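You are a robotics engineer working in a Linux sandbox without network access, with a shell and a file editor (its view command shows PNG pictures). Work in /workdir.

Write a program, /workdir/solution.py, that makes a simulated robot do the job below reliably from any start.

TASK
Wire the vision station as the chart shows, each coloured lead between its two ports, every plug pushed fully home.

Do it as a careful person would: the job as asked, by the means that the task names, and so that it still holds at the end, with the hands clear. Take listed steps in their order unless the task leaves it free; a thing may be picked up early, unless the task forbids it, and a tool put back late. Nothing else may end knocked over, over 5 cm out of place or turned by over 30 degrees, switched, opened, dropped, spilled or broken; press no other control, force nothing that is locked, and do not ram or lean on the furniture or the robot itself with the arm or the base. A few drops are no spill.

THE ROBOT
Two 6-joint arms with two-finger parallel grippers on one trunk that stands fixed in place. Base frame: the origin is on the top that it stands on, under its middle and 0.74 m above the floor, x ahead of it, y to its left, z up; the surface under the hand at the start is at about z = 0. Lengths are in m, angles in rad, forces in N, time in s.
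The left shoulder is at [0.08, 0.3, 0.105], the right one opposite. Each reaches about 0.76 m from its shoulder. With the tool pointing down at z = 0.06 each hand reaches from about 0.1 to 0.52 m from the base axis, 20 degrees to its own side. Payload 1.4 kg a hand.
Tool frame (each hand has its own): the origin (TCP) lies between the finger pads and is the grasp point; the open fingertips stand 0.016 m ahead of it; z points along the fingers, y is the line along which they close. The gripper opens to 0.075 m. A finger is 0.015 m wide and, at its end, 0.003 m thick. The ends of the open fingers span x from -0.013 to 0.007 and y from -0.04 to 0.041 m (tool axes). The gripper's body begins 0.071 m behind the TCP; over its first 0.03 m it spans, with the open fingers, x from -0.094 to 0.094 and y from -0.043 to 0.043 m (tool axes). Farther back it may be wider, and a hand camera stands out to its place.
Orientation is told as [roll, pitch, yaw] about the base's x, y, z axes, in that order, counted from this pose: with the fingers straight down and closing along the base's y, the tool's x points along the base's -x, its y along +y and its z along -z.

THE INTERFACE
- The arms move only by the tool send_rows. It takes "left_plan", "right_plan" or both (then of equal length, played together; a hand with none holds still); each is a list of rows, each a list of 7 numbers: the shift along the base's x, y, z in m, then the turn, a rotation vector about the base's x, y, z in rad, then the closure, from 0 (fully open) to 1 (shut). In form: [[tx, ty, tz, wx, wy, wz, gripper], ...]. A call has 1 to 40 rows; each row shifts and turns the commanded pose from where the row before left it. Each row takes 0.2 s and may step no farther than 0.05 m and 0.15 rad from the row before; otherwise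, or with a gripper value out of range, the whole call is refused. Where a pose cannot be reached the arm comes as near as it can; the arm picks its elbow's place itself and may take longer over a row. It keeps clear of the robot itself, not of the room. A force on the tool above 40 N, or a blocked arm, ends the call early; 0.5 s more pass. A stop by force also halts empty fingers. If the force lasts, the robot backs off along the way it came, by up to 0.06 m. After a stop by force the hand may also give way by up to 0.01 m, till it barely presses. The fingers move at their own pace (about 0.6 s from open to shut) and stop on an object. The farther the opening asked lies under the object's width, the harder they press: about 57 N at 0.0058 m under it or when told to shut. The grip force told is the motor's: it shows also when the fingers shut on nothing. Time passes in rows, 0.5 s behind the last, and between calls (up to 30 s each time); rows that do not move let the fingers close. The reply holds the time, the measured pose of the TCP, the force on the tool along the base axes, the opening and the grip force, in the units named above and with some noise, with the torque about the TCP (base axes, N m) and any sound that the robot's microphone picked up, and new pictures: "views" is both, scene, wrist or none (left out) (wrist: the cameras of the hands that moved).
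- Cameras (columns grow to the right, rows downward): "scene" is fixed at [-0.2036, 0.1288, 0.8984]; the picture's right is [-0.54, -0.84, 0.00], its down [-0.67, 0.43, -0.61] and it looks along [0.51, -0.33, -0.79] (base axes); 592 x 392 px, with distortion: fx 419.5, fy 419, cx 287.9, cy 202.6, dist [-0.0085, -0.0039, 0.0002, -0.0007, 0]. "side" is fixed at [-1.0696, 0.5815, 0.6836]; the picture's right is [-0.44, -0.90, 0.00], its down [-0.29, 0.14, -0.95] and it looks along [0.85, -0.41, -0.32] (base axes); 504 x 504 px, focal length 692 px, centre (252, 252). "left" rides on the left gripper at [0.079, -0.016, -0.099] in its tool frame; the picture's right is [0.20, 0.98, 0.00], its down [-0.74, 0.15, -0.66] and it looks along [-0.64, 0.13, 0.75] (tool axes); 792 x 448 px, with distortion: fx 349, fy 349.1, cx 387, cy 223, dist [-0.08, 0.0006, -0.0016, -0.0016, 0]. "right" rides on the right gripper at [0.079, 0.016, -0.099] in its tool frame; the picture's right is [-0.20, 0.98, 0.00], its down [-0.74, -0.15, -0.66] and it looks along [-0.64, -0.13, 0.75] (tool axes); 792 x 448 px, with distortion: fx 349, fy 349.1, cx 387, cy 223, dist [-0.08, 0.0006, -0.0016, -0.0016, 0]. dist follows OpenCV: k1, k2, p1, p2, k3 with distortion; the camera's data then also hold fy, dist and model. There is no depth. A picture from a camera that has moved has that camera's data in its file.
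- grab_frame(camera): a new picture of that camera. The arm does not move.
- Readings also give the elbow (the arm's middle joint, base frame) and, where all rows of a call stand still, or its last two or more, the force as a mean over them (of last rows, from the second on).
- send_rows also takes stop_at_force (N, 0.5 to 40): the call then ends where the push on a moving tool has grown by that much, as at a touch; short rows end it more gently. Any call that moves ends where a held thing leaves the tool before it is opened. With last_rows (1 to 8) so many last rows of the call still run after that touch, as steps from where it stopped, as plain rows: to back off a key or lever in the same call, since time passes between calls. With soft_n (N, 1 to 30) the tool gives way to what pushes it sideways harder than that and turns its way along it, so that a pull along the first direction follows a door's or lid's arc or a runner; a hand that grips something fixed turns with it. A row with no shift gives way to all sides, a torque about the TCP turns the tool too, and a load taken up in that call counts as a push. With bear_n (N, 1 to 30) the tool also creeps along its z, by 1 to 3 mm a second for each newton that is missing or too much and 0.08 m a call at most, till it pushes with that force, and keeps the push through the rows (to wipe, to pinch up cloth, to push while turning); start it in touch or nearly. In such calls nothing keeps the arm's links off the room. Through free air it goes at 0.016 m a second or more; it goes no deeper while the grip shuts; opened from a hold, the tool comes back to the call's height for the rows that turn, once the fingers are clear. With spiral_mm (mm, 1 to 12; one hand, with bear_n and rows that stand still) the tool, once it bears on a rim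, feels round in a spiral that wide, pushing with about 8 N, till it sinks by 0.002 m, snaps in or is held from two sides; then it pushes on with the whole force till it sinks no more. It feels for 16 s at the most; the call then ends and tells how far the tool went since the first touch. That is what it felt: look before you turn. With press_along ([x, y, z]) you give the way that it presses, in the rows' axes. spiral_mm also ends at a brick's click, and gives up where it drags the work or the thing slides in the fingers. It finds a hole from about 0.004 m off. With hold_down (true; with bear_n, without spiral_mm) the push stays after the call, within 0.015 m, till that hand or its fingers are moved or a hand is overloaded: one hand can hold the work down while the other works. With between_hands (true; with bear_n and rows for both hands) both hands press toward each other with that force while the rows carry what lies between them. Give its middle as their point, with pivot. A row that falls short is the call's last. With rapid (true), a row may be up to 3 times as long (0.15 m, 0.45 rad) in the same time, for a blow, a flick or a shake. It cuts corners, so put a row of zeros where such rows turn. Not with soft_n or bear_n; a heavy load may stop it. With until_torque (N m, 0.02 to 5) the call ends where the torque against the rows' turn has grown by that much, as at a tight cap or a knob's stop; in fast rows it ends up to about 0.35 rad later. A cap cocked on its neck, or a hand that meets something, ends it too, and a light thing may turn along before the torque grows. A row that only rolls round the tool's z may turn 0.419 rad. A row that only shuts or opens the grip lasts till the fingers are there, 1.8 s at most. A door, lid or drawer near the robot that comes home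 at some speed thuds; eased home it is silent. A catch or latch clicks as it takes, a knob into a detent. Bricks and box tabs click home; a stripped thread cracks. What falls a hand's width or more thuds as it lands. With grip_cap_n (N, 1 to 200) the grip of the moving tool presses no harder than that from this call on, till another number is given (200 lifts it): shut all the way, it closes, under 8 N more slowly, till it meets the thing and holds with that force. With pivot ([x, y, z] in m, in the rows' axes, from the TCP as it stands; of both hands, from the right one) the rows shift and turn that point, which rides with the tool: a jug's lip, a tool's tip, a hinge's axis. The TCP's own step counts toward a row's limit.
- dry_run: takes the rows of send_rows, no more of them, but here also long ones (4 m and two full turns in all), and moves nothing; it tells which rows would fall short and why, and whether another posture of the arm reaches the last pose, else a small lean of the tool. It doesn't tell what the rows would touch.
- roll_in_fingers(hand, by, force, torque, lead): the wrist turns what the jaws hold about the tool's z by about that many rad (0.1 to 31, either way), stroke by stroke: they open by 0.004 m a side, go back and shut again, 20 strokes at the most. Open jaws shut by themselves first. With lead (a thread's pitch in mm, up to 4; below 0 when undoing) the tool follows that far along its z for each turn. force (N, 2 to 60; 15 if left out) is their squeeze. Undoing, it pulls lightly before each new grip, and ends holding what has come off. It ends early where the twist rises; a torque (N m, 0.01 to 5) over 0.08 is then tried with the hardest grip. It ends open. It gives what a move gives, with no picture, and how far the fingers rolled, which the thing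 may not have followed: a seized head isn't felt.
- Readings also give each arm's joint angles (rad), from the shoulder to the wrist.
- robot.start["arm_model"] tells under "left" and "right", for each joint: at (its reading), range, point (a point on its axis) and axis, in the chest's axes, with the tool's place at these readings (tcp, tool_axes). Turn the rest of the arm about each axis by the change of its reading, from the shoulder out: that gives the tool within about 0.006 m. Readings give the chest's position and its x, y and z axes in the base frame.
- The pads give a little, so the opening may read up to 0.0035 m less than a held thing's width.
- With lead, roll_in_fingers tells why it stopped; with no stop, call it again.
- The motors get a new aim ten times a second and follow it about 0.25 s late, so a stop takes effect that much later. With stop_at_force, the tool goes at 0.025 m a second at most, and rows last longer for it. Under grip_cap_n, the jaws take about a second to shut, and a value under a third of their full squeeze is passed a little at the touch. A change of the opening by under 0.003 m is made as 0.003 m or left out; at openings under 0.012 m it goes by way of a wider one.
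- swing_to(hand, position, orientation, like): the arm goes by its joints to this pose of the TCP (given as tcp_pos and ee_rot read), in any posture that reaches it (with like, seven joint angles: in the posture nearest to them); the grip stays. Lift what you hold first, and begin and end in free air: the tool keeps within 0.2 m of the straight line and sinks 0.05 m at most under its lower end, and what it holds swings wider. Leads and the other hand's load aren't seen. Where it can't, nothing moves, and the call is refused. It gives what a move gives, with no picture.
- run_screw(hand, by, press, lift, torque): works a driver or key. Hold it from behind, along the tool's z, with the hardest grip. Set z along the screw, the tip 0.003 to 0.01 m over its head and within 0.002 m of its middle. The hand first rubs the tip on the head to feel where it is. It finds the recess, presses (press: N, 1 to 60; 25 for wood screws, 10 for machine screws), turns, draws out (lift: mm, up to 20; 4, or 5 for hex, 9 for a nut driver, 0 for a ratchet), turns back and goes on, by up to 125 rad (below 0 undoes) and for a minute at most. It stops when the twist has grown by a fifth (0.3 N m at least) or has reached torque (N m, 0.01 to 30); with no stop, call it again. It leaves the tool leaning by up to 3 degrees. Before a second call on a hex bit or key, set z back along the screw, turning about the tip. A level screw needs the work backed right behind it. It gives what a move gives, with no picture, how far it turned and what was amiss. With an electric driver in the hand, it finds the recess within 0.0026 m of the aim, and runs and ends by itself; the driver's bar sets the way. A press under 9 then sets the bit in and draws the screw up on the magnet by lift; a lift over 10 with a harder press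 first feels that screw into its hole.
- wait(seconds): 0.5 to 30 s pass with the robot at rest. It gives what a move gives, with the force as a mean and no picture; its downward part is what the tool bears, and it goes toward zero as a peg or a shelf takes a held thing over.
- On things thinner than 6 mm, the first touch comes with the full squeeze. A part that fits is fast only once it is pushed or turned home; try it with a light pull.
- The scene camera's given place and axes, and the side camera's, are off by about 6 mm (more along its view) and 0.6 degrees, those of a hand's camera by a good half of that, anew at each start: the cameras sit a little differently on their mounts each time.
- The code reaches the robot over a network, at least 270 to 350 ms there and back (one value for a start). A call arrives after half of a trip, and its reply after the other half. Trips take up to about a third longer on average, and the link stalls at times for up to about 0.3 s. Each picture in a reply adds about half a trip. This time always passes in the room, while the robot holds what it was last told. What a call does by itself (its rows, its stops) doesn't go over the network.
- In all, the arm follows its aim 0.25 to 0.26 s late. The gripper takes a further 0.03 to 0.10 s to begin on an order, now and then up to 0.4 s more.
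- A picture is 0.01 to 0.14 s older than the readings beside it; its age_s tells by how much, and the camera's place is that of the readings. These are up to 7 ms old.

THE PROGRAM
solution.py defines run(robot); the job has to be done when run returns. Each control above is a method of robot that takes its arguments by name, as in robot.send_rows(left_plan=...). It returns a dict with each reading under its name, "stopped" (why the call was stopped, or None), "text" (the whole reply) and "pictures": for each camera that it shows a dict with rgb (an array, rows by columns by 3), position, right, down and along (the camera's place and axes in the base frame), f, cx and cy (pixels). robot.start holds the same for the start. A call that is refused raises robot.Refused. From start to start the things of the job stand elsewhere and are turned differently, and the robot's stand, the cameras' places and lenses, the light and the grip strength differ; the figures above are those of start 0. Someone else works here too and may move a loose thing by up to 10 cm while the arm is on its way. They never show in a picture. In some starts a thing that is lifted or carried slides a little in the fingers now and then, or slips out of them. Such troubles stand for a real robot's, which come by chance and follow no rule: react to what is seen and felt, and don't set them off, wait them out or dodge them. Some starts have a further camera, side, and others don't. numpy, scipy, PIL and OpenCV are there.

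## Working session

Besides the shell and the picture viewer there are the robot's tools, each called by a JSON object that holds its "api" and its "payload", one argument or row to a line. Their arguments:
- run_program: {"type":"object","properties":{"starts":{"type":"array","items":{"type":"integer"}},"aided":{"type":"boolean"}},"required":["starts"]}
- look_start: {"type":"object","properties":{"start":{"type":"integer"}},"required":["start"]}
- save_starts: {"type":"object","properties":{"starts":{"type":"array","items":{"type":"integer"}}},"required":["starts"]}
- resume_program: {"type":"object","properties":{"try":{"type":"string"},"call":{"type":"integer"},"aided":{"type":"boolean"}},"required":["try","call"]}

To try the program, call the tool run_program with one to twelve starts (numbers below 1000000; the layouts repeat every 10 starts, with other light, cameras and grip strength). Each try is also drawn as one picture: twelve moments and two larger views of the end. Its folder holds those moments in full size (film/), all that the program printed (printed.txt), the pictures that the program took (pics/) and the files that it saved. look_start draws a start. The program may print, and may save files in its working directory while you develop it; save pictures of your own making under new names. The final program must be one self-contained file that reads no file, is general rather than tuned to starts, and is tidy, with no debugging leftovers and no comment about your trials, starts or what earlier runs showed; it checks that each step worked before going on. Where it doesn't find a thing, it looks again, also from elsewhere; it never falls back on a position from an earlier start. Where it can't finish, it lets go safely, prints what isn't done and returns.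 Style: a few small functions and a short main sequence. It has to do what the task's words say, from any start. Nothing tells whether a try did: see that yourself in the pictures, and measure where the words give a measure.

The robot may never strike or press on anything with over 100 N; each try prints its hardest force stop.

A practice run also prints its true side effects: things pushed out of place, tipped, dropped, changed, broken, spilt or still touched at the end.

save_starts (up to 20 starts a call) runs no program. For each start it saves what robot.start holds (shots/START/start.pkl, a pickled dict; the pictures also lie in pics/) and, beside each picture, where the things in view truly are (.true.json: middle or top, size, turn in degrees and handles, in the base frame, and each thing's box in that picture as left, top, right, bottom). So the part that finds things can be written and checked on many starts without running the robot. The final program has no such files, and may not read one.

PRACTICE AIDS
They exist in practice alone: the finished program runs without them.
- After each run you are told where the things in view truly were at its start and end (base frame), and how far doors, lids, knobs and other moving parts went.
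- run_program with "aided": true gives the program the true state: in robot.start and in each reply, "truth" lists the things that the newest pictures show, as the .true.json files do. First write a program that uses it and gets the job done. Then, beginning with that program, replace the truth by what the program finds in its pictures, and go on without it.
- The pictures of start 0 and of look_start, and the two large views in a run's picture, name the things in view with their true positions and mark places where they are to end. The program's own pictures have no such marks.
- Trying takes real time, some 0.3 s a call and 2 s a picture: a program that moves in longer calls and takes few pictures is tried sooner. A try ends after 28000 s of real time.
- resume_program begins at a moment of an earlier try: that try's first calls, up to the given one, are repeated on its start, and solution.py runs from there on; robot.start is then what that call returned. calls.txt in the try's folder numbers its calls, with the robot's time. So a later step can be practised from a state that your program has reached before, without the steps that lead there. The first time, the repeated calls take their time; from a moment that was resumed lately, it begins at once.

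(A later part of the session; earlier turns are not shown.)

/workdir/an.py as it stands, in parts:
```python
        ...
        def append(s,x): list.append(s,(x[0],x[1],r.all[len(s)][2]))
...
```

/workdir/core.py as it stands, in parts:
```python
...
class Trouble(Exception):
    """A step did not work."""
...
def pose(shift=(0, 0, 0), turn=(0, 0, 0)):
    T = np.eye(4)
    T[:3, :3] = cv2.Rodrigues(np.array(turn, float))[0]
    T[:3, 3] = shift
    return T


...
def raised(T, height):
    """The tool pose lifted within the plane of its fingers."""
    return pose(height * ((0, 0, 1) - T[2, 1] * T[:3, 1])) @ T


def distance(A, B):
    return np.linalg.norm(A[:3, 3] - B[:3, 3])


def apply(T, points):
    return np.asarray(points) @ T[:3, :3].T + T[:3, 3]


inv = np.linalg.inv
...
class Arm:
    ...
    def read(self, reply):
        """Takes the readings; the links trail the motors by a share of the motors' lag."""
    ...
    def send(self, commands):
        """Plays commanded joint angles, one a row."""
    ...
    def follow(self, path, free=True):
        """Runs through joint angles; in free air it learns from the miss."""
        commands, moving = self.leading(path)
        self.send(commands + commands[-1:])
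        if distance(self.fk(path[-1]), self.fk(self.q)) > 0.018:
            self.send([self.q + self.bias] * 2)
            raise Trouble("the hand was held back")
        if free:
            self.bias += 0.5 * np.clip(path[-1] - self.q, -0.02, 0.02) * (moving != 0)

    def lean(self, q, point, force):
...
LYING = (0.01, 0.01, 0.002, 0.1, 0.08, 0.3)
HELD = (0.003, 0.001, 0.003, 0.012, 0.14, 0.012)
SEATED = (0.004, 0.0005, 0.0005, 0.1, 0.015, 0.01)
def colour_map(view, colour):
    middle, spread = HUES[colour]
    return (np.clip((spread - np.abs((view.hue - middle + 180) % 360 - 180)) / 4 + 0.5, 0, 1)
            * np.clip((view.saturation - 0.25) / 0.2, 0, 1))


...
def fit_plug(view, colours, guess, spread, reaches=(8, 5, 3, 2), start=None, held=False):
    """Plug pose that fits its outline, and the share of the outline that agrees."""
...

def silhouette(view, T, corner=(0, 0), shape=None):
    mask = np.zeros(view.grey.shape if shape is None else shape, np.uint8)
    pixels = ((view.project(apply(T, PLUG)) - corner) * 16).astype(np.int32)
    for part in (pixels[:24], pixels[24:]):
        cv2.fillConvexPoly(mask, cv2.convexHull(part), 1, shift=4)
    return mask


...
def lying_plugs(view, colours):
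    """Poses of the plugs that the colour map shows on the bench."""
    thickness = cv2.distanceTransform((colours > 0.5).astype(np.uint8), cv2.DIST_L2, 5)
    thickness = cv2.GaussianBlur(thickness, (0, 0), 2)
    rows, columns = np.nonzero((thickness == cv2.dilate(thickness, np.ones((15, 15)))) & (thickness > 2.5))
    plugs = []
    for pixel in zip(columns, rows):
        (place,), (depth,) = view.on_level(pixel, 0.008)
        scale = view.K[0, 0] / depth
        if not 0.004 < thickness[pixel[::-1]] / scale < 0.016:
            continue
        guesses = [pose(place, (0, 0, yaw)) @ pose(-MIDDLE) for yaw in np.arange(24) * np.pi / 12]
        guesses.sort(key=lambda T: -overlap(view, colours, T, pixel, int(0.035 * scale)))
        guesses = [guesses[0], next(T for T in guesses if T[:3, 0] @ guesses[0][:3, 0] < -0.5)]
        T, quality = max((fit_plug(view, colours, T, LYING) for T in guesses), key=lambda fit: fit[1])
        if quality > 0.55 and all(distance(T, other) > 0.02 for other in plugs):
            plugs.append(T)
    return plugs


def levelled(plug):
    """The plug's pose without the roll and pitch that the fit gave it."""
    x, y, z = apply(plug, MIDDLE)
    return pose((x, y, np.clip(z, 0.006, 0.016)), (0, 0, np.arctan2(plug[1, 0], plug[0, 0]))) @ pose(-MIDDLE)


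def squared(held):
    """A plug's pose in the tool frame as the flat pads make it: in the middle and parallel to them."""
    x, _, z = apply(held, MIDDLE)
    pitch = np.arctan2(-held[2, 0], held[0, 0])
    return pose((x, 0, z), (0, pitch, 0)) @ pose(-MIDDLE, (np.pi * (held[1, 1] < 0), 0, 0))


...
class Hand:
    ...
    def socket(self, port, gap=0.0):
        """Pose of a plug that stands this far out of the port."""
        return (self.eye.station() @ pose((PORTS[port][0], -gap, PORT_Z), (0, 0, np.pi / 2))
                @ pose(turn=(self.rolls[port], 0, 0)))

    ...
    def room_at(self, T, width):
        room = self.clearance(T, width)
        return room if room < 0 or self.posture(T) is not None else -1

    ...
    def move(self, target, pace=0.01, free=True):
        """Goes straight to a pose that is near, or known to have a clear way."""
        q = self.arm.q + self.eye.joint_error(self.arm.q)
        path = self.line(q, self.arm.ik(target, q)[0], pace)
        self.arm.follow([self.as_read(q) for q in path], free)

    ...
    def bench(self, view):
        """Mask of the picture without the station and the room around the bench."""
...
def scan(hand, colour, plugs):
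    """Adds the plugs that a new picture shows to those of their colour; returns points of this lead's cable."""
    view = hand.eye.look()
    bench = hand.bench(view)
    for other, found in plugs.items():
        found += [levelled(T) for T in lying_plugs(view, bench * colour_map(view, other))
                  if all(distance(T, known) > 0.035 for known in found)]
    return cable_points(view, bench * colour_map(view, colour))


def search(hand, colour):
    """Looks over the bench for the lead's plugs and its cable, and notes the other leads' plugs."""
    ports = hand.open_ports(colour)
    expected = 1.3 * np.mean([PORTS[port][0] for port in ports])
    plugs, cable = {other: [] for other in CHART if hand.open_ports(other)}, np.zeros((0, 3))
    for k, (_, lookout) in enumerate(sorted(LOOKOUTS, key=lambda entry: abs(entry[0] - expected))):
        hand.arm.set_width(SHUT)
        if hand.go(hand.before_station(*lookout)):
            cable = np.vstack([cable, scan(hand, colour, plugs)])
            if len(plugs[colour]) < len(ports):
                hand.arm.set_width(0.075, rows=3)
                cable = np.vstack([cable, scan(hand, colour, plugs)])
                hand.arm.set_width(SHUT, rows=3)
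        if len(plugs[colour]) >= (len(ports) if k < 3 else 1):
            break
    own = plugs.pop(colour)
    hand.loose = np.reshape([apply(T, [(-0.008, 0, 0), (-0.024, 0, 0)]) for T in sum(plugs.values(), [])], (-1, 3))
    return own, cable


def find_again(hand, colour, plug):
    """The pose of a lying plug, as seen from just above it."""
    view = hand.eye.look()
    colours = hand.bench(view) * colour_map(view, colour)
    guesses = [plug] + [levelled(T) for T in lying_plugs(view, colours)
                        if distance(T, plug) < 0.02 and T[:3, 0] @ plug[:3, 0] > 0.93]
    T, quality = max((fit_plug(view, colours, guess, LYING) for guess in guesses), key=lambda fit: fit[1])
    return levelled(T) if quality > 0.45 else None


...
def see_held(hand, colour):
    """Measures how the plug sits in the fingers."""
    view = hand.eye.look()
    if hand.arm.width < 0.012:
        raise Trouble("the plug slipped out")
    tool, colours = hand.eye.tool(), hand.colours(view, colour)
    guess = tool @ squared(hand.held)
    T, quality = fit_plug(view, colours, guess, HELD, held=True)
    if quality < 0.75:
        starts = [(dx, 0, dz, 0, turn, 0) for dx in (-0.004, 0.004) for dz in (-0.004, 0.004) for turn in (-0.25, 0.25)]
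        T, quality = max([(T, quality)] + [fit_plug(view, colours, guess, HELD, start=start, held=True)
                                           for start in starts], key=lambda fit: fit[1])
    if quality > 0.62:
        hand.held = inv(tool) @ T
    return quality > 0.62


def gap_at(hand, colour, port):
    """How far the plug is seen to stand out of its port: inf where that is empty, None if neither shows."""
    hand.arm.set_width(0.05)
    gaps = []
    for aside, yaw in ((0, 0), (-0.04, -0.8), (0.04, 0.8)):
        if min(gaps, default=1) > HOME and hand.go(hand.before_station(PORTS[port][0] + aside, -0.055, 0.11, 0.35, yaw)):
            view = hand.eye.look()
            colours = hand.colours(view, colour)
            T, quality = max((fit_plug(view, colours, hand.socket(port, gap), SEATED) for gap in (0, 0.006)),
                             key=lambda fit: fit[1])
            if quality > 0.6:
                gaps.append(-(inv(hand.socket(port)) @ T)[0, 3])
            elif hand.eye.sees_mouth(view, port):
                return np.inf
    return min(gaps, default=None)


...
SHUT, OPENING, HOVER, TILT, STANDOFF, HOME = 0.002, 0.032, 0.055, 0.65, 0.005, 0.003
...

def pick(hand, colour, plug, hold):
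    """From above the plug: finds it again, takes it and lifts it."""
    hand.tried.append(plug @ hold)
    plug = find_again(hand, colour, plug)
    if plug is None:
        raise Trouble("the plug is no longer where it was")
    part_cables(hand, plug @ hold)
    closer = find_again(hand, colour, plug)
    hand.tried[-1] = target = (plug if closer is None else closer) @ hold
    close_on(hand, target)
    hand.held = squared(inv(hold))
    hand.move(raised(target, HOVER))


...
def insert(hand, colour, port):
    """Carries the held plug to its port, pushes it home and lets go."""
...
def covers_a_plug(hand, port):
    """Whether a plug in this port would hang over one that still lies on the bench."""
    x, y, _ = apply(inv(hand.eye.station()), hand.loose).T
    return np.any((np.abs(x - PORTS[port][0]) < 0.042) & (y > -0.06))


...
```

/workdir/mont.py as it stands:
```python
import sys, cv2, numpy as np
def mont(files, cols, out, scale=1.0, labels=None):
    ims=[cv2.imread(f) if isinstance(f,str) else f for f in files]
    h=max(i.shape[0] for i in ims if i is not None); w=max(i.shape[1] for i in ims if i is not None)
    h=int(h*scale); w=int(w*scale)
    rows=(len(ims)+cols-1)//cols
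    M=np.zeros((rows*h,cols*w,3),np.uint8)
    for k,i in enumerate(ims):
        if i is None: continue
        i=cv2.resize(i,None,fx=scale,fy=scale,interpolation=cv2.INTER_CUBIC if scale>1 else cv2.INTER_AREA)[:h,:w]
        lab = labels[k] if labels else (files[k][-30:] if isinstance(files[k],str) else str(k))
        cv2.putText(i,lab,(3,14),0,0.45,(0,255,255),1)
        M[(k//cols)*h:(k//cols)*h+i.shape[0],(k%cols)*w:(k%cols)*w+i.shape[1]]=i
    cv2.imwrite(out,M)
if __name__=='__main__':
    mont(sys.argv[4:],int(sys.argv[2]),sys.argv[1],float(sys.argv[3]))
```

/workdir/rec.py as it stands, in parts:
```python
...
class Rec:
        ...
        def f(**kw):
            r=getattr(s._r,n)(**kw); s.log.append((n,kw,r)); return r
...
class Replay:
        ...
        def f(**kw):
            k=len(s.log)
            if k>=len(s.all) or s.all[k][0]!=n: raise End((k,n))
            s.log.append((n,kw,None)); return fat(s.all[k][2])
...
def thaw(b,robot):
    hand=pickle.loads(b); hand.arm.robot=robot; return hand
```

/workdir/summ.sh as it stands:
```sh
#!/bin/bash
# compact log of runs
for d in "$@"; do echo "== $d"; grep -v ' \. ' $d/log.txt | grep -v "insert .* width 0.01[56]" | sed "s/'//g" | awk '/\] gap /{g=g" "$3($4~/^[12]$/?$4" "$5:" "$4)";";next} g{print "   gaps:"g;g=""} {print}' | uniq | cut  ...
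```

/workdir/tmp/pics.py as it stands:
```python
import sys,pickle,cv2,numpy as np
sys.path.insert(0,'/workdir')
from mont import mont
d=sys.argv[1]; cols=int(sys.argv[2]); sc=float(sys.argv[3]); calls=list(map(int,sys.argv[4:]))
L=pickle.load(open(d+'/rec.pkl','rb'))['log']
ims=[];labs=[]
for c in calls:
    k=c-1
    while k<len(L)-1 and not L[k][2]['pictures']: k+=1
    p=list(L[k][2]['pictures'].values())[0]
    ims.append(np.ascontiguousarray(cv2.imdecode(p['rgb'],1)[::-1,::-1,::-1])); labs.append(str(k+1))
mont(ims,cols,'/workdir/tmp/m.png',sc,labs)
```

```bash
cd /workdir && cp core.py tmp/core_020.py && python - <<'E'
s=open('core.py').read()
def rep(a,b):
    global s
    assert s.count(a)==1,(s.count(a),a)
    s=s.replace(a,b)
rep('''            self.send([self.q + self.bias] * 2)
            raise Trouble("the hand was held back")
        if free:
            self.bias += 0.5 * np.clip(path[-1] - self.q, -0.02, 0.02) * (moving != 0)
''','''            self.bias = np.zeros(6)
            self.send([self.q] * 2)
            raise Trouble("the hand was held back")
        if free:
            miss = np.clip(path[-1] - self.q, -0.02, 0.02) * (moving != 0)
            self.bias = np.clip(self.bias + miss / 2, -0.02, 0.02)
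''')
rep('''        T, quality = max([(T, quality)] + [fit_plug(view, colours, guess, HELD, start=start, held=True)
                                           for start in starts], key=lambda fit: fit[1])
''','''        slid = best_fit(fit_plug(view, colours, guess, HELD, start=start, held=True) for start in starts)
        T, quality = slid if slid[1] > 0.85 else (T, quality)
''')
rep('''def silhouette(''','''def best_fit(fits):
    return max(fits, key=lambda fit: fit[1])


def distinct(fits, apart):
    """The best fit of each place."""
    kept = []
    for T, quality in sorted(fits, key=lambda fit: -fit[1]):
        if all(distance(T, other) > apart for other, _ in kept):
            kept.append((T, quality))
    return kept


def silhouette(''')
rep('''    """Poses of the plugs that the colour map shows on the bench."""''','''    """Pose and quality of the plugs that the colour map shows on the bench."""''')
rep('''        T, quality = max((fit_plug(view, colours, T, LYING) for T in guesses), key=lambda fit: fit[1])
        if quality > 0.55 and all(distance(T, other) > 0.02 for other in plugs):
            plugs.append(T)
    return plugs
''','''        plugs.append(best_fit(fit_plug(view, colours, T, LYING) for T in guesses))
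    return [(levelled(T), quality) for T, quality in distinct(plugs, 0.02) if quality > 0.55]
''')
rep('''        found += [levelled(T) for T in lying_plugs(view, bench * colour_map(view, other))
                  if all(distance(T, known) > 0.035 for known in found)]
''','''        new = lying_plugs(view, bench * colour_map(view, other))
        found[:] = distinct(found + [(T, quality - distance(T, view.T) / 2) for T, quality in new], 0.035)
''')
rep("            if len(plugs[colour]) < len(ports):\n","            if sum(trust > 0.65 for _, trust in plugs[colour]) < len(ports):\n")
rep('''    own = plugs.pop(colour)
    hand.loose = np.reshape([apply(T, [(-0.008, 0, 0), (-0.024, 0, 0)]) for T in sum(plugs.values(), [])], (-1, 3))
''','''    own = [T for T, _ in plugs.pop(colour)]
    hand.loose = np.reshape([apply(T, [(-0.008, 0, 0), (-0.024, 0, 0)]) for T, _ in sum(plugs.values(), [])], (-1, 3))
''')
rep('''    guesses = [plug] + [levelled(T) for T in lying_plugs(view, colours)''','''    guesses = [plug] + [T for T, _ in lying_plugs(view, colours)''')
rep('''    T, quality = max((fit_plug(view, colours, guess, LYING) for guess in guesses), key=lambda fit: fit[1])
''','''    T, quality = best_fit(fit_plug(view, colours, guess, LYING) for guess in guesses)
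''')
rep('''            T, quality = max((fit_plug(view, colours, hand.socket(port, gap), SEATED) for gap in (0, 0.006)),
                             key=lambda fit: fit[1])
''','''            T, quality = best_fit(fit_plug(view, colours, hand.socket(port, gap), SEATED) for gap in (0, 0.006))
''')
rep('''    hand.held = squared(inv(hold))
    hand.move(raised(target, HOVER))
''','''    hand.held = squared(inv(hold))
    lift(hand, target)
''')
rep('''def pick(hand, colour, plug, hold):''','''def lift(hand, T):
    """Lifts a plug, drawing it back first where there is room, so that its nose hooks no hanging cable."""
    for back in (0.03, 0.015):
        drawn = pose(-back * (T @ hand.held)[:3, 0]) @ T
        if min(hand.room_at(raised(drawn, height), 0.022) for height in (0.014, HOVER)) > 0.008:
            hand.move(raised(drawn, 0.014), free=False)
            return hand.move(raised(drawn, HOVER))
    hand.move(raised(T, HOVER))


def pick(hand, colour, plug, hold):''')
rep("& (y > -0.06))","& (y > -0.075))")
open('core.py','w').write(s)
E
cd tmp && cat > b5.py <<'E'
import sys,glob,pickle,importlib.util,io,contextlib
sys.path.insert(0,'/workdir')
import rec,numpy as np
from multiprocessing import Pool
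import core as new
def one(d):
    spec=importlib.util.spec_from_file_location('core',d+'/core_used.py'); core=importlib.util.module_from_spec(spec); sys.modules['core']=core; spec.loader.exec_module(core)
    S=pickle.load(open(d+'/snaps.pkl','rb')); out=[]
    import re
    for m in re.finditer(r"\[(\d+)\] search (\w+)",open(d+'/log.txt').read()):
        k=max(c for c in S if c<int(m[1])); R=rec.Replay(d) if not out else R; R.log=[None]*k; h=rec.thaw(S[k],R)
        res=[]
        def scan(h,c,plugs,f=core.scan):
            look=h.eye.look; v=look(); h.eye.look=lambda:v; r=f(h,c,plugs); del h.eye.look
            res.append(' '.join('%.2f/%.2f'%(q,q-new.distance(T,v.T)/2) for T,q in new.lying_plugs(v,h.bench(v)*new.colour_map(v,c))) or '-'); return r
        old=core.scan; core.scan=scan
        try: core.search(h,m[2])
        except rec.End: pass
        core.scan=old
        out.append(m[2][0]+': '+' | '.join(res[:4]))
    return d[-10:]+'\n  '+'\n  '.join(out)
if __name__=='__main__':
    with Pool(2,maxtasksperchild=1) as p: print('\n'.join(p.map(one,['/workdir/runs/020_start7','/workdir/runs/019_start8'],1)))
E
python b5.py
```

```text
020_start7
  g: 0.97/0.84 0.93/0.81
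  g: 0.96/0.82
  b: - | - | 1.00/0.82 0.88/0.73
  b: - | - | - | -
  r: 1.00/0.86 1.00/0.81
  r: 1.00/0.87
  y: 0.57/0.41 | 1.00/0.85 | 1.00/0.88 | 1.00/0.88
  y: - | 1.00/0.85 | 1.00/0.88 | 0.99/0.87
  y: 0.99/0.86
  g: 1.00/0.84
019_start8
  g: 1.00/0.86 0.99/0.86
  g: 0.82/0.70
  b: 1.00/0.86 1.00/0.86
  b: 0.72/0.60
  r: 1.00/0.79 | - | - | -
  y: 1.00/0.79 1.00/0.82
  y: 1.00/0.88
  r: 1.00/0.79 | - | - | -
  r: 1.00/0.82 0.80/0.63
  r: 1.00/0.85 0.97/0.83
  r: 0.97/0.84
```

{"api": "run_program", "payload": {
  "starts": [6,16,15,17,19,14],
  "aided": true
}}

```text
start 6: the program ran to its end; ended at 742 s after 564 calls; force stops 0; side effects: none; picture: runs/021_start6/film.png
truly, at the start (base frame, m): green lead middle [0.129, -0.108, 0.005]; green plug middle [0.235, -0.101, 0.008], turned -36.0 degrees; green plug middle [0.115, 0.006, 0.008], turned -36.0 degrees; red lead middle [-0.012, 0.105, 0.004]; red plug middle [0.095, 0.124, 0.008], turned -33.0 degrees; red plug middle [-0.039, 0.211, 0.008], turned -33.0 degrees; yellow lead middle [0.493, -0.385, 0.004]; yellow plug middle [0.493, -0.276, 0.008], turned -47.0 degrees; yellow plug middle [0.602, -0.392, 0.008], turned -47.0 degrees; blue lead middle [0.204, -0.158, 0.004]; blue plug middle [0.193, -0.05, 0.008], turned -40.0 degrees; blue plug middle [0.314, -0.154, 0.008], turned -42.0 degrees; wiring chart middle [0.547, 0.082, 0.191], turned -46.0 degrees
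truly, at the end (base frame, m): green lead middle [0.224, -0.068, 0.029]; green plug middle [0.315, -0.059, 0.041], turned -42.0 degrees; green plug middle [0.215, 0.044, 0.042], turned -43.0 degrees; red lead middle [-0.012, 0.105, 0.004]; red plug middle [0.095, 0.124, 0.008], turned -33.0 degrees; red plug middle [-0.039, 0.211, 0.008], turned -33.0 degrees; yellow lead middle [0.378, -0.219, 0.036]; yellow plug middle [0.363, -0.106, 0.042], turned -44.0 degrees; yellow plug middle [0.493, -0.236, 0.042], turned -45.0 degrees; blue lead middle [0.335, -0.187, 0.032]; blue plug middle [0.338, -0.082, 0.042], turned -45.0 degrees; blue plug middle [0.439, -0.183, 0.042], turned -44.0 degrees; wiring chart middle [0.547, 0.082, 0.191], turned -46.0 degrees
['Not done: red lead to LIGHT, red lead to OUT 2'] troubles 6 cpu 71

start 16: the program ran to its end; ended at 689 s after 526 calls; force stops 0; side effects: none; picture: runs/021_start16/film.png
truly, at the start (base frame, m): green lead middle [0.129, -0.108, 0.005]; green plug middle [0.235, -0.101, 0.008], turned -36.0 degrees; green plug middle [0.115, 0.006, 0.008], turned -36.0 degrees; red lead middle [-0.012, 0.105, 0.004]; red plug middle [0.095, 0.124, 0.008], turned -33.0 degrees; red plug middle [-0.039, 0.211, 0.008], turned -33.0 degrees; yellow lead middle [0.493, -0.385, 0.004]; yellow plug middle [0.493, -0.276, 0.008], turned -47.0 degrees; yellow plug middle [0.602, -0.392, 0.008], turned -47.0 degrees; blue lead middle [0.204, -0.158, 0.004]; blue plug middle [0.193, -0.05, 0.008], turned -40.0 degrees; blue plug middle [0.314, -0.154, 0.008], turned -42.0 degrees; wiring chart middle [0.547, 0.082, 0.191], turned -46.0 degrees
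truly, at the end (base frame, m): green lead middle [0.214, -0.065, 0.035]; green plug middle [0.316, -0.057, 0.042], turned -43.0 degrees; green plug middle [0.215, 0.044, 0.042], turned -44.0 degrees; red lead middle [-0.012, 0.105, 0.004]; red plug middle [0.095, 0.124, 0.008], turned -33.0 degrees; red plug middle [-0.039, 0.211, 0.008], turned -33.0 degrees; yellow lead middle [0.378, -0.219, 0.037]; yellow plug middle [0.363, -0.106, 0.042], turned -44.0 degrees; yellow plug middle [0.492, -0.236, 0.042], turned -45.0 degrees; blue lead middle [0.334, -0.186, 0.032]; blue plug middle [0.338, -0.082, 0.042], turned -45.0 degrees; blue plug middle [0.439, -0.183, 0.042], turned -45.0 degrees; wiring chart middle [0.547, 0.082, 0.191], turned -46.0 degrees
['Not done: red lead to LIGHT, red lead to OUT 2'] troubles 5 cpu 66

start 15: the program ran to its end; ended at 524 s after 392 calls; force stops 0; side effects: none; picture: runs/021_start15/film.png
truly, at the start (base frame, m): green lead middle [0.148, -0.064, 0.005]; green plug middle [0.259, -0.059, 0.008], turned -43.0 degrees; green plug middle [0.14, 0.044, 0.008], turned -44.0 degrees; red lead middle [0.109, 0.015, 0.004]; red plug middle [0.217, 0.0, 0.008], turned -50.0 degrees; red plug middle [0.116, 0.124, 0.008], turned -51.0 degrees; yellow lead middle [0.619, -0.356, 0.004]; yellow plug middle [0.572, -0.257, 0.008], turned -22.0 degrees; yellow plug middle [0.721, -0.316, 0.008], turned -22.0 degrees; blue lead middle [0.321, -0.268, 0.004]; blue plug middle [0.307, -0.16, 0.008], turned -40.0 degrees; blue plug middle [0.43, -0.262, 0.008], turned -40.0 degrees; wiring chart middle [0.533, 0.083, 0.191], turned -52.0 degrees
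truly, at the end (base frame, m): green lead middle [0.21, -0.062, 0.033]; green plug middle [0.315, -0.057, 0.042], turned -43.0 degrees; green plug middle [0.214, 0.045, 0.042], turned -46.0 degrees; red lead middle [0.177, -0.016, 0.033]; red plug middle [0.29, -0.033, 0.042], turned -45.0 degrees; red plug middle [0.16, 0.097, 0.042], turned -46.0 degrees; yellow lead middle [0.378, -0.22, 0.035]; yellow plug middle [0.363, -0.106, 0.042], turned -43.0 degrees; yellow plug middle [0.493, -0.236, 0.042], turned -45.0 degrees; blue lead middle [0.334, -0.185, 0.031]; blue plug middle [0.337, -0.082, 0.042], turned -47.0 degrees; blue plug middle [0.439, -0.183, 0.042], turned -44.0 degrees; wiring chart middle [0.533, 0.083, 0.191], turned -52.0 degrees
['All four leads are plugged in.'] troubles 0 cpu 33

start 17: the program ran to its end; ended at 681 s after 494 calls; force stops 0; side effects: none; picture: runs/021_start17/film.png
truly, at the start (base frame, m): green lead middle [0.209, -0.2, 0.004]; green plug middle [0.321, -0.212, 0.008], turned -51.0 degrees; green plug middle [0.214, -0.091, 0.008], turned -50.0 degrees; red lead middle [0.119, 0.059, 0.004]; red plug middle [0.221, 0.018, 0.008], turned -65.0 degrees; red plug middle [0.153, 0.163, 0.008], turned -65.0 degrees; yellow lead middle [0.626, -0.468, 0.004]; yellow plug middle [0.598, -0.362, 0.008], turned -32.0 degrees; yellow plug middle [0.734, -0.447, 0.008], turned -32.0 degrees; blue lead middle [0.342, -0.254, 0.004]; blue plug middle [0.359, -0.146, 0.008], turned -56.0 degrees; blue plug middle [0.449, -0.278, 0.008], turned -56.0 degrees; wiring chart middle [0.579, -0.023, 0.191], turned -45.0 degrees; leaflet middle [0.821, 0.284, 0.133], turned 135.0 degrees
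truly, at the end (base frame, m): green lead middle [0.284, -0.132, 0.029]; green plug middle [0.385, -0.127, 0.041], turned -47.0 degrees; green plug middle [0.285, -0.026, 0.042], turned -45.0 degrees; red lead middle [0.247, -0.087, 0.035]; red plug middle [0.361, -0.104, 0.042], turned -45.0 degrees; red plug middle [0.231, 0.026, 0.042], turned -46.0 degrees; yellow lead middle [0.449, -0.29, 0.035]; yellow plug middle [0.433, -0.177, 0.042], turned -44.0 degrees; yellow plug middle [0.563, -0.306, 0.042], turned -45.0 degrees; blue lead middle [0.405, -0.257, 0.031]; blue plug middle [0.409, -0.152, 0.042], turned -46.0 degrees; blue plug middle [0.51, -0.254, 0.042], turned -44.0 degrees; wiring chart middle [0.579, -0.023, 0.191], turned -45.0 degrees; leaflet middle [0.821, 0.284, 0.133], turned 135.0 degrees
['All four leads are plugged in.'] troubles 3 cpu 40

start 19: the program ran to its end; ended at 947 s after 758 calls; force stops 1, the hardest at 43 N; side effects: none; picture: runs/021_start19/film.png
truly, at the start (base frame, m): green lead middle [0.234, -0.172, 0.004]; green plug middle [0.343, -0.153, 0.008], turned -34.0 degrees; green plug middle [0.21, -0.064, 0.008], turned -34.0 degrees; red lead middle [0.187, -0.066, 0.004]; red plug middle [0.296, -0.055, 0.008], turned -37.0 degrees; red plug middle [0.168, 0.042, 0.008], turned -37.0 degrees; yellow lead middle [0.445, -0.524, 0.004]; yellow plug middle [0.392, -0.428, 0.008], turned -18.0 degrees; yellow plug middle [0.544, -0.478, 0.008], turned -18.0 degrees; blue lead middle [0.366, -0.315, 0.004]; blue plug middle [0.392, -0.21, 0.008], turned -61.0 degrees; blue plug middle [0.469, -0.35, 0.008], turned -61.0 degrees; wiring chart middle [0.543, 0.051, 0.191], turned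 -45.0 degrees; leaflet middle [0.821, 0.284, 0.133], turned 135.0 degrees
truly, at the end (base frame, m): green lead middle [0.28, -0.133, 0.032]; green plug middle [0.386, -0.127, 0.042], turned -44.0 degrees; green plug middle [0.284, -0.027, 0.042], turned -44.0 degrees; red lead middle [0.247, -0.087, 0.031]; red plug middle [0.36, -0.105, 0.042], turned -46.0 degrees; red plug middle [0.231, 0.025, 0.041], turned -45.0 degrees; yellow lead middle [0.449, -0.29, 0.034]; yellow plug middle [0.433, -0.177, 0.042], turned -44.0 degrees; yellow plug middle [0.563, -0.307, 0.042], turned -44.0 degrees; blue lead middle [0.405, -0.256, 0.031]; blue plug middle [0.409, -0.152, 0.042], turned -46.0 degrees; blue plug middle [0.51, -0.253, 0.042], turned -45.0 degrees; wiring chart middle [0.543, 0.051, 0.191], turned -45.0 degrees; leaflet middle [0.821, 0.284, 0.133], turned 135.0 degrees
['All four leads are plugged in.'] troubles 3 cpu 73

start 14: the program ran to its end; ended at 509 s after 396 calls; force stops 0; side effects: none; picture: runs/021_start14/film.png
truly, at the start (base frame, m): green lead middle [0.16, -0.081, 0.005]; green plug middle [0.265, -0.115, 0.008], turned -61.0 degrees; green plug middle [0.189, 0.026, 0.008], turned -62.0 degrees; red lead middle [0.016, 0.11, 0.004]; red plug middle [0.124, 0.125, 0.008], turned -35.0 degrees; red plug middle [-0.007, 0.217, 0.008], turned -35.0 degrees; yellow lead middle [0.43, -0.411, 0.004]; yellow plug middle [0.445, -0.303, 0.008], turned -55.0 degrees; yellow plug middle [0.538, -0.433, 0.008], turned -55.0 degrees; blue lead middle [0.224, -0.148, 0.004]; blue plug middle [0.248, -0.042, 0.008], turned -60.0 degrees; blue plug middle [0.329, -0.18, 0.008], turned -60.0 degrees;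 wiring chart middle [0.514, 0.083, 0.191], turned -39.0 degrees; leaflet middle [0.75, 0.354, 0.133], turned 135.0 degrees
truly, at the end (base frame, m): green lead middle [0.227, -0.07, 0.036]; green plug middle [0.316, -0.057, 0.042], turned -44.0 degrees; green plug middle [0.215, 0.044, 0.042], turned -44.0 degrees; red lead middle [0.177, -0.017, 0.038]; red plug middle [0.29, -0.033, 0.042], turned -45.0 degrees; red plug middle [0.16, 0.097, 0.042], turned -45.0 degrees; yellow lead middle [0.378, -0.221, 0.036]; yellow plug middle [0.362, -0.107, 0.042], turned -42.0 degrees; yellow plug middle [0.492, -0.236, 0.043], turned -45.0 degrees; blue lead middle [0.328, -0.167, 0.033]; blue plug middle [0.338, -0.082, 0.042], turned -46.0 degrees; blue plug middle [0.439, -0.183, 0.042], turned -46.0 degrees; wiring chart middle [0.514, 0.083, 0.191], turned -39.0 degrees; leaflet middle [0.75, 0.354, 0.133], turned 135.0 degrees
['All four leads are plugged in.'] troubles 0 cpu 33
```

```bash
cd /workdir && ./summ.sh runs/021_start6 | grep -v "snap$" | cut -c1-112 | head -50; ./summ.sh runs/021_start17 runs/021_start19 | grep -v "snap$\|no route (100 -140" | cut -c1-112;  ./summ.sh runs/021_start15 runs/021_start14 runs/021_start16| grep "PUSH\|gaps\|==" | grep -v "snap$"
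```

```text
== runs/021_start6
[14] roll LIGHT 0.25
[17] search green [CAMERA, LAN] (-44 -87 6 y8) (-207 -96 6 y9) 232 others 4
[19]  pick (-44 -87 6 y8) tilt 0.65 back 22 turn -0.0
[63] search green [CAMERA] (-209 -94 6 y35) 196 others 4
[65]  pick (-209 -94 6 y35) tilt 0.65 back 22 turn -0.0
[107] search blue [USB, BEACON] (50 -67 7 y3) (-112 -79 6 y5) 559 others 2
[109]  pick (50 -67 7 y3) tilt 0.75 back 22 turn -0.0
[151] search blue [USB] (-53 -93 6 y50) 906 others 2
[153]  pick (-53 -93 6 y50) tilt 0.65 back 22 turn -0.0
[162] !! advance blue: the hand was held back
[163]   lay down (-40 -105 17 y45)
   gaps: USB inf;
[178] search blue [USB] (-35 -70 6 y33) 809 others 2
[180]  pick (-35 -70 6 y33) tilt 0.65 back 22 turn -0.0
[189] !! advance blue: the hand was held back
[190]   lay down (-23 -86 17 y31)
   gaps: USB inf;
[201] search blue [USB] (-33 -66 6 y30) 444 others 2
[203]  pick (-33 -66 6 y30) tilt 0.65 back 22 turn -0.0
[212] !! advance blue: the hand was held back
[213]   lay down (-20 -88 18 y29)
   gaps: USB inf;
[227] search blue [USB] (-29 -66 6 y28) 848 others 2
[230] search red [LIGHT, OUT 2] (-307 -26 6 y13) (-467 -60 6 y13) 329 others 1
[233] search yellow [IN 1, SENSOR] (265 -28 8 y-2) (429 -32 6 y-2) 308 others 1
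[235]  pick (265 -28 8 y-2) tilt 0.65 back 22 turn -0.0
[290] search yellow [SENSOR] (244 -81 10 y-32) 106 others 1
[292]  pick (244 -81 10 y-32) tilt 0.65 back 22 turn -0.0
[338] search blue [USB] (-29 -65 6 y28) 399 others 0
[340]  pick (-29 -65 6 y28) tilt 0.65 back 22 turn -0.0
[350] !! advance blue: the hand was held back
[351]   lay down (-17 -88 17 y26)
   gaps: USB inf;
[362] search blue [USB] (-27 -67 6 y27) 375 others 0
[364]  pick (-27 -67 6 y27) tilt 0.65 back 22 turn -0.0
[373] !! advance blue: the hand was held back
[374]   lay down (-15 -90 18 y25)
   gaps: USB inf;
[385] search blue [USB] (-25 -64 6 y24) 390 others 0
[385]  > bring_plug
[387]  pick (-25 -64 6 y24) tilt 0.6 back 22 turn -0.0
[396] !! advance blue: the hand was held back
[397]   lay down (-15 -86 16 y22)
   gaps: USB inf;
[408] search blue [USB] (-22 -64 8 y24) 429 others 0
[408]  > bring_plug
[408]  > tow
[411]   onto cable (0.4 0.5)
[414]   onto cable (-0.2 0.1)
== runs/021_start17
[17] search green [CAMERA, LAN] (-164 -94 6 y-5) (-1 -106 7 y-7) 286 others 5
[19]  pick (-164 -94 6 y-5) tilt 0.65 back 22 turn -0.0
[28] !! advance green: a pose was out of reach
[29]   lay down (-165 -115 17 y-5)
   gaps: CAMERA None; LAN inf;
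[49] search green [CAMERA, LAN] (-165 -97 6 y-5) (-1 -106 6 y-7) 279 others 4
[51]  pick (-1 -106 6 y-7) tilt 0.65 back 22 turn -0.0
[86] search green [CAMERA] (-175 -91 6 y21) 117 others 3
[88]  pick (-175 -91 6 y21) tilt 0.65 back 22 turn -0.0
[135] search blue [USB, BEACON] (140 -60 6 y-12) (-19 -34 6 y-13) 429 others 3
[137]  pick (-19 -34 6 y-13) tilt 0.65 back 22 turn -0.0
[145] !! advance blue: the hand was held back
   gaps: USB inf; BEACON inf;
[162] search blue [USB, BEACON] (140 -60 6 y-13) (-18 -34 6 y-14) 405 others 3
[164]  pick (140 -60 6 y-13) tilt 0.75 back 22 turn -0.0
[208] search blue [USB] (-17 -29 6 y9) 617 others 3
[210]  pick (-17 -29 6 y9) tilt 0.65 back 22 turn -0.0
[222] !! advance blue: the hand was held back
[223]   lay down (-15 -53 18 y15)
   gaps: USB inf;
[237] search blue [USB] (-20 -56 6 y20) 619 others 3
[239]  pick (-20 -56 6 y20) tilt 0.65 back 26 turn -0.0
[278] search red [LIGHT, OUT 2] (-232 -13 7 y-19) (-386 44 6 y-17) 396 others 0
[280]  pick (-232 -13 7 y-19) tilt 0.65 back 22 turn -0.0
[321] search red [LIGHT] (-241 -49 6 y23) 212 others 0
[323]  pick (-241 -49 6 y23) tilt 0.65 back 22 turn -0.0
[377] search yellow [IN 1, SENSOR] (297 -15 8 y13) 1460 others 0
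[379]  pick (297 -15 8 y13) tilt 0.63 back 22 turn -0.3
[420] search yellow [SENSOR] (254 -82 7 y-37) 71 others 0
[422]  pick (254 -82 7 y-37) tilt 0.65 back 22 turn -0.0
   gaps: LIGHT -1.1; CAMERA -0.7; OUT2 -0.3; LAN 0.7; USB -0.3; IN1 -0.5; BEACON 0.2;
[489]   no route (236 -55 110 y0)
   gaps: SENSOR -0.3;
[494] !! All four leads are plugged in.
== runs/021_start19
[17] search green [CAMERA, LAN] (-31 -48 6 y10) (-192 -78 6 y12) 525 others 4
[19]  pick (-31 -48 6 y10) tilt 0.65 back 22 turn -0.0
[58] search green [CAMERA] (-191 -78 6 y19) 212 others 3
[67] search blue [USB, BEACON] (53 -50 6 y-17) (204 -98 8 y-17) 511 others 4
[69]  pick (53 -50 6 y-17) tilt 0.65 back 22 turn -0.0
[110] search blue [BEACON] (207 -95 6 y-33) 15 others 1
[112]  pick (207 -95 6 y-33) tilt 0.75 back 22 turn -0.0
[159] search red [LIGHT, OUT 2] (-134 -9 6 y7) (-296 -31 6 y8) 393 others 1
[161]  pick (-134 -9 6 y7) tilt 0.65 back 22 turn -0.0
[200] search red [LIGHT] (-259 -41 6 y31) 456 others 1
[202]  pick (-259 -41 6 y31) tilt 0.65 back 22 turn -0.0
[256] search yellow [IN 1, SENSOR] (337 -137 7 y28) 477 others 1
[259] search green [CAMERA] (-213 -27 8 y22) 551 others 0
[261]  pick (-213 -27 8 y22) tilt 0.78 back 26 turn 0.3
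[339]   PUSH CAMERA False aimed (-12.0 0.1 -4.7) end (-12.0 -0.5 -0.7) steps 25 light 21 Fmax 10 
[396]   PUSH CAMERA False aimed (-11.6 -3.1 -3.8) end (-13.0 0.0 -2.6) steps 25 light 21 Fmax 10 
[453]   PUSH CAMERA False aimed (-11.8 0.8 -3.4) end (-11.6 -0.0 -1.3) steps 25 light 21 Fmax 10 
[454] !! advance green: the plug does not go in
[455]   lay down (-203 -53 22 y40)
   gaps: CAMERA None;
[473] search green [CAMERA] (-212 -36 7 y24) 438 others 0
[475]  pick (-212 -36 7 y24) tilt 0.63 back 22 turn 0.3
[529] search yellow [IN 1, SENSOR] (337 -137 7 y26) 460 others 0
[529]  > bring_plug
[529]  > tow
[532]   onto cable (0.1 -2.7)
[536]   onto cable (-0.0 0.5)
[536]   cable grip (342 -266 13 y-49)
[558] search yellow [IN 1, SENSOR] (324 -114 8 y-1) (145 -162 7 y12) 445 others 0
[560]  pick (145 -162 7 y12) tilt 0.65 back 22 turn -0.0
[568] !! advance yellow: something is in the way
   gaps: IN1 inf; SENSOR inf;
[591] search yellow [IN 1, SENSOR] (324 -114 8 y-3) (143 -161 8 y16) 493 others 0
[593]  pick (143 -161 8 y16) tilt 0.65 back 22 turn -0.0
[602] !! advance yellow: the hand was held back
   gaps: IN1 inf; SENSOR inf;
[625] search yellow [IN 1, SENSOR] (325 -114 7 y-2) (146 -159 6 y13) 456 others 0
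[625]  > bring_plug
[627]  pick (146 -159 6 y13) tilt 0.3 back 22 turn -0.0
[638]   lay down (236 -142 19 y-0)
[646] search yellow [IN 1, SENSOR] (240 -119 8 y-6) (316 -121 7 y42) 266 others 0
[648]  pick (240 -119 8 y-6) tilt 0.65 back 22 turn -0.0
[689] search yellow [SENSOR] (257 -107 8 y-45) 55 others 0
[691]  pick (257 -107 8 y-45) tilt 0.65 back 22 turn -0.0
   gaps: LIGHT 1.5; CAMERA 2.2; OUT2 0.9; LAN -0.6; USB -0.6; IN1 -0.0; BEACON -0.5; SENSOR 1.0;
[758] !! All four leads are plugged in.
== runs/021_start15
   gaps: LIGHT -2.2; CAMERA 0.0; OUT2 -0.4; LAN 0.7; USB 1.1; IN1 -0.2; BEACON 0.6; SENSOR -0.1;
== runs/021_start14
[147]   PUSH USB True aimed (-7.3 -1.1 -0.6) end (1.9 -0.2 -0.2) steps 11 light 5 Fmax 25 
   gaps: LIGHT -1.2; CAMERA 1.0; OUT2 -0.3; LAN -0.8; USB -0.8; IN1 1.8; BEACON -0.5; SENSOR -0.8;
== runs/021_start16
   gaps: USB inf;
   gaps: USB inf;
   gaps: USB inf;
   gaps: USB inf;
   gaps: USB inf;
   gaps: LIGHT inf; CAMERA -0.1; OUT2 inf; LAN -0.3; USB -0.3; IN1 -0.7; BEACON 0.3; SENSOR 0.3;
   gaps: LIGHT inf; CAMERA -0.1; OUT2 inf; LAN -0.3; USB -0.6; IN1 -0.6; BEACON 0.1; SENSOR 0.5;
   gaps: LIGHT inf; CAMERA -0.0; OUT2 inf; LAN -0.3; USB 0.1; IN1 -0.4; BEACON 0.2; SENSOR 0.5;
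```

```bash
cd /workdir && cat > tmp/calls.py <<'E'
import pickle,numpy as np,sys
np.set_printoptions(precision=0,suppress=True,linewidth=200)
L=pickle.load(open(sys.argv[1]+'/rec.pkl','rb'))['log']
f=lambda v,p=0:'('+' '.join('%.*f'%(p,x) for x in v)+')'
for a in sys.argv[2:]:
  a,b=map(int,a.split('-'))
  for k in range(a-1,b):
    n,kw,r=L[k]
    if n=='send_rows':
        rows=np.array(kw['right_plan']); print(k+1,len(rows),f(rows[:,:3].sum(0)*1e3),'pos',f(np.array(r['right_tcp_pos'])*1e3),'F',f(r['right_wrist_force'],1),'w%.1f'%(r['right_width']*1e3),r.get('heard',''),r['stopped'] or '', r['text'][r['text'].find('out of reach')-20:][:150].split('\n')[0] if 'out of reach' in r['text'] else '')
E
python tmp/calls.py runs/021_start6 158-165 187-189; echo; python tmp/calls.py runs/021_start17 26-28 140-146 217-223; echo; python tmp/calls.py runs/021_start19 262-272 564-569 597-603;  python tmp/pics.py runs/021_start6 3 0.6 151 154 157 178 181 184; cp tmp/m.png tmp/a.png; python tmp/pics.py runs/021_start17 3 0.6 138 141 211 214 219 237; cp tmp/m.png tmp/b.png; python tmp/pics.py runs/021_start19 3 0.6 259 262 266 272 276 300; python -c "
import cv2,numpy as np
cv2.imwrite('/workdir/tmp/m.png',np.vstack([cv2.imread('/workdir/tmp/%s.png'%n) for n in 'abm']))"
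```

```text
158 4 (0 -1 -11) pos (239 -109 26) F (-1.6 0.0 3.5) w32.0   
159 5 (-2 -0 -12) pos (240 -106 20) F (-1.5 -1.3 7.4) w31.9   
160 5 (0 0 0) pos (242 -105 19) F (0.4 -0.2 5.6) w16.1   
161 5 (3 -26 25) pos (251 -124 39) F (0.7 5.3 -1.5) w16.1   
162 2 (13 15 7) pos (251 -122 41) F (0.1 -0.5 -0.2) w16.1   
163 4 (-1 2 31) pos (249 -119 67) F (0.7 1.1 -2.0) w15.9   
165 3 (-13 9 -3) pos (242 -110 68) F (-0.1 0.3 -2.2) w15.9   
187 5 (0 0 0) pos (266 -106 17) F (-1.2 0.4 3.4) w15.9   
188 5 (-12 -27 19) pos (264 -120 38) F (1.7 5.3 0.0) w15.9   
189 2 (15 20 13) pos (264 -118 39) F (0.7 0.3 0.3) w15.9   

26 5 (0 0 0) pos (219 -105 9) F (1.1 0.6 1.6) w16.2   
27 5 (-23 -22 17) pos (214 -109 13) F (1.6 0.0 -0.9) w16.2    0.3522]
140 2 (2 -8 -2) pos (357 -156 34) F (-0.8 -0.4 3.7) w1.7   
141 2 (-8 1 -3) pos (356 -156 33) F (0.8 0.7 1.9) w1.7   
142 3 (0 0 0) pos (349 -146 33) F (-2.5 1.0 6.4) w31.4   
144 5 (6 -3 -11) pos (350 -146 32) F (-8.5 -0.5 12.3) w31.4   
145 2 (-3 16 22) pos (349 -144 33) F (-0.7 0.1 2.4) w31.4   
146 3 (0 0 0) pos (349 -144 33) F (-0.4 -0.7 1.6) w31.4   
217 3 (-3 0 -13) pos (354 -162 10) F (-1.7 -3.1 6.3) w31.4   
218 4 (6 2 -2) pos (354 -161 10) F (-3.8 -3.1 7.9) w31.4   
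219 5 (0 0 0) pos (362 -159 10) F (-2.1 -0.9 2.5) w16.2   
220 5 (-20 -27 18) pos (350 -180 22) F (2.8 2.1 0.0) w16.2   
221 6 (6 2 47) pos (339 -187 50) F (0.8 0.5 -4.3) w16.2   
222 2 (-11 -7 -18) pos (338 -190 47) F (1.7 1.9 -2.4) w16.2   
223 4 (2 -4 29) pos (340 -196 62) F (3.8 3.4 -7.5) w16.2   

263 6 (-1 -2 -35) pos (226 -21 47) F (-1.8 -1.3 -0.7) w2.3   
264 3 (0 0 0) pos (226 -21 47) F (-1.3 -0.4 0.3) w32.5   
266 4 (-2 1 -12) pos (225 -21 37) F (0.1 0.2 0.7) w32.5   
267 5 (-0 -0 -9) pos (226 -20 27) F (-0.2 0.8 0.4) w32.5   
268 5 (0 0 0) pos (226 -21 28) F (-1.2 -0.9 0.7) w16.1   
269 5 (-4 -32 18) pos (222 -50 42) F (2.1 2.6 -0.2) w16.1   
270 6 (3 3 47) pos (220 -52 83) F (0.0 -0.9 -1.5) w16.1   
564 3 (0 -5 -1) pos (390 -367 43) F (-1.1 0.8 -0.1) w1.6   
565 3 (0 0 0) pos (390 -367 43) F (-0.7 1.2 -0.6) w31.7   
567 4 (-2 1 -16) pos (392 -370 35) F (0.0 -0.9 5.1) w31.5   
568 6 (-3 4 -13) pos (393 -368 34) F (-2.0 -3.6 13.6) w31.7   
569 3 (0 0 0) pos (393 -368 34) F (0.0 -3.6 12.1) w31.7   
597 2 (2 1 9) pos (389 -366 42) F (0.2 0.0 -0.9) w2.1   
598 3 (0 0 0) pos (390 -366 43) F (0.2 0.3 -0.6) w32.0   
600 4 (-2 2 -26) pos (395 -368 36) F (0.2 -2.4 5.8) w32.0   
601 6 (-2 0 -11) pos (395 -368 35) F (-2.3 -2.2 11.0) w32.0   
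602 2 (10 -3 16) pos (396 -367 36) F (-0.6 -1.6 5.3) w32.2   
603 3 (0 0 0) pos (396 -367 36) F (0.0 -3.0 5.7) w32.2   
```

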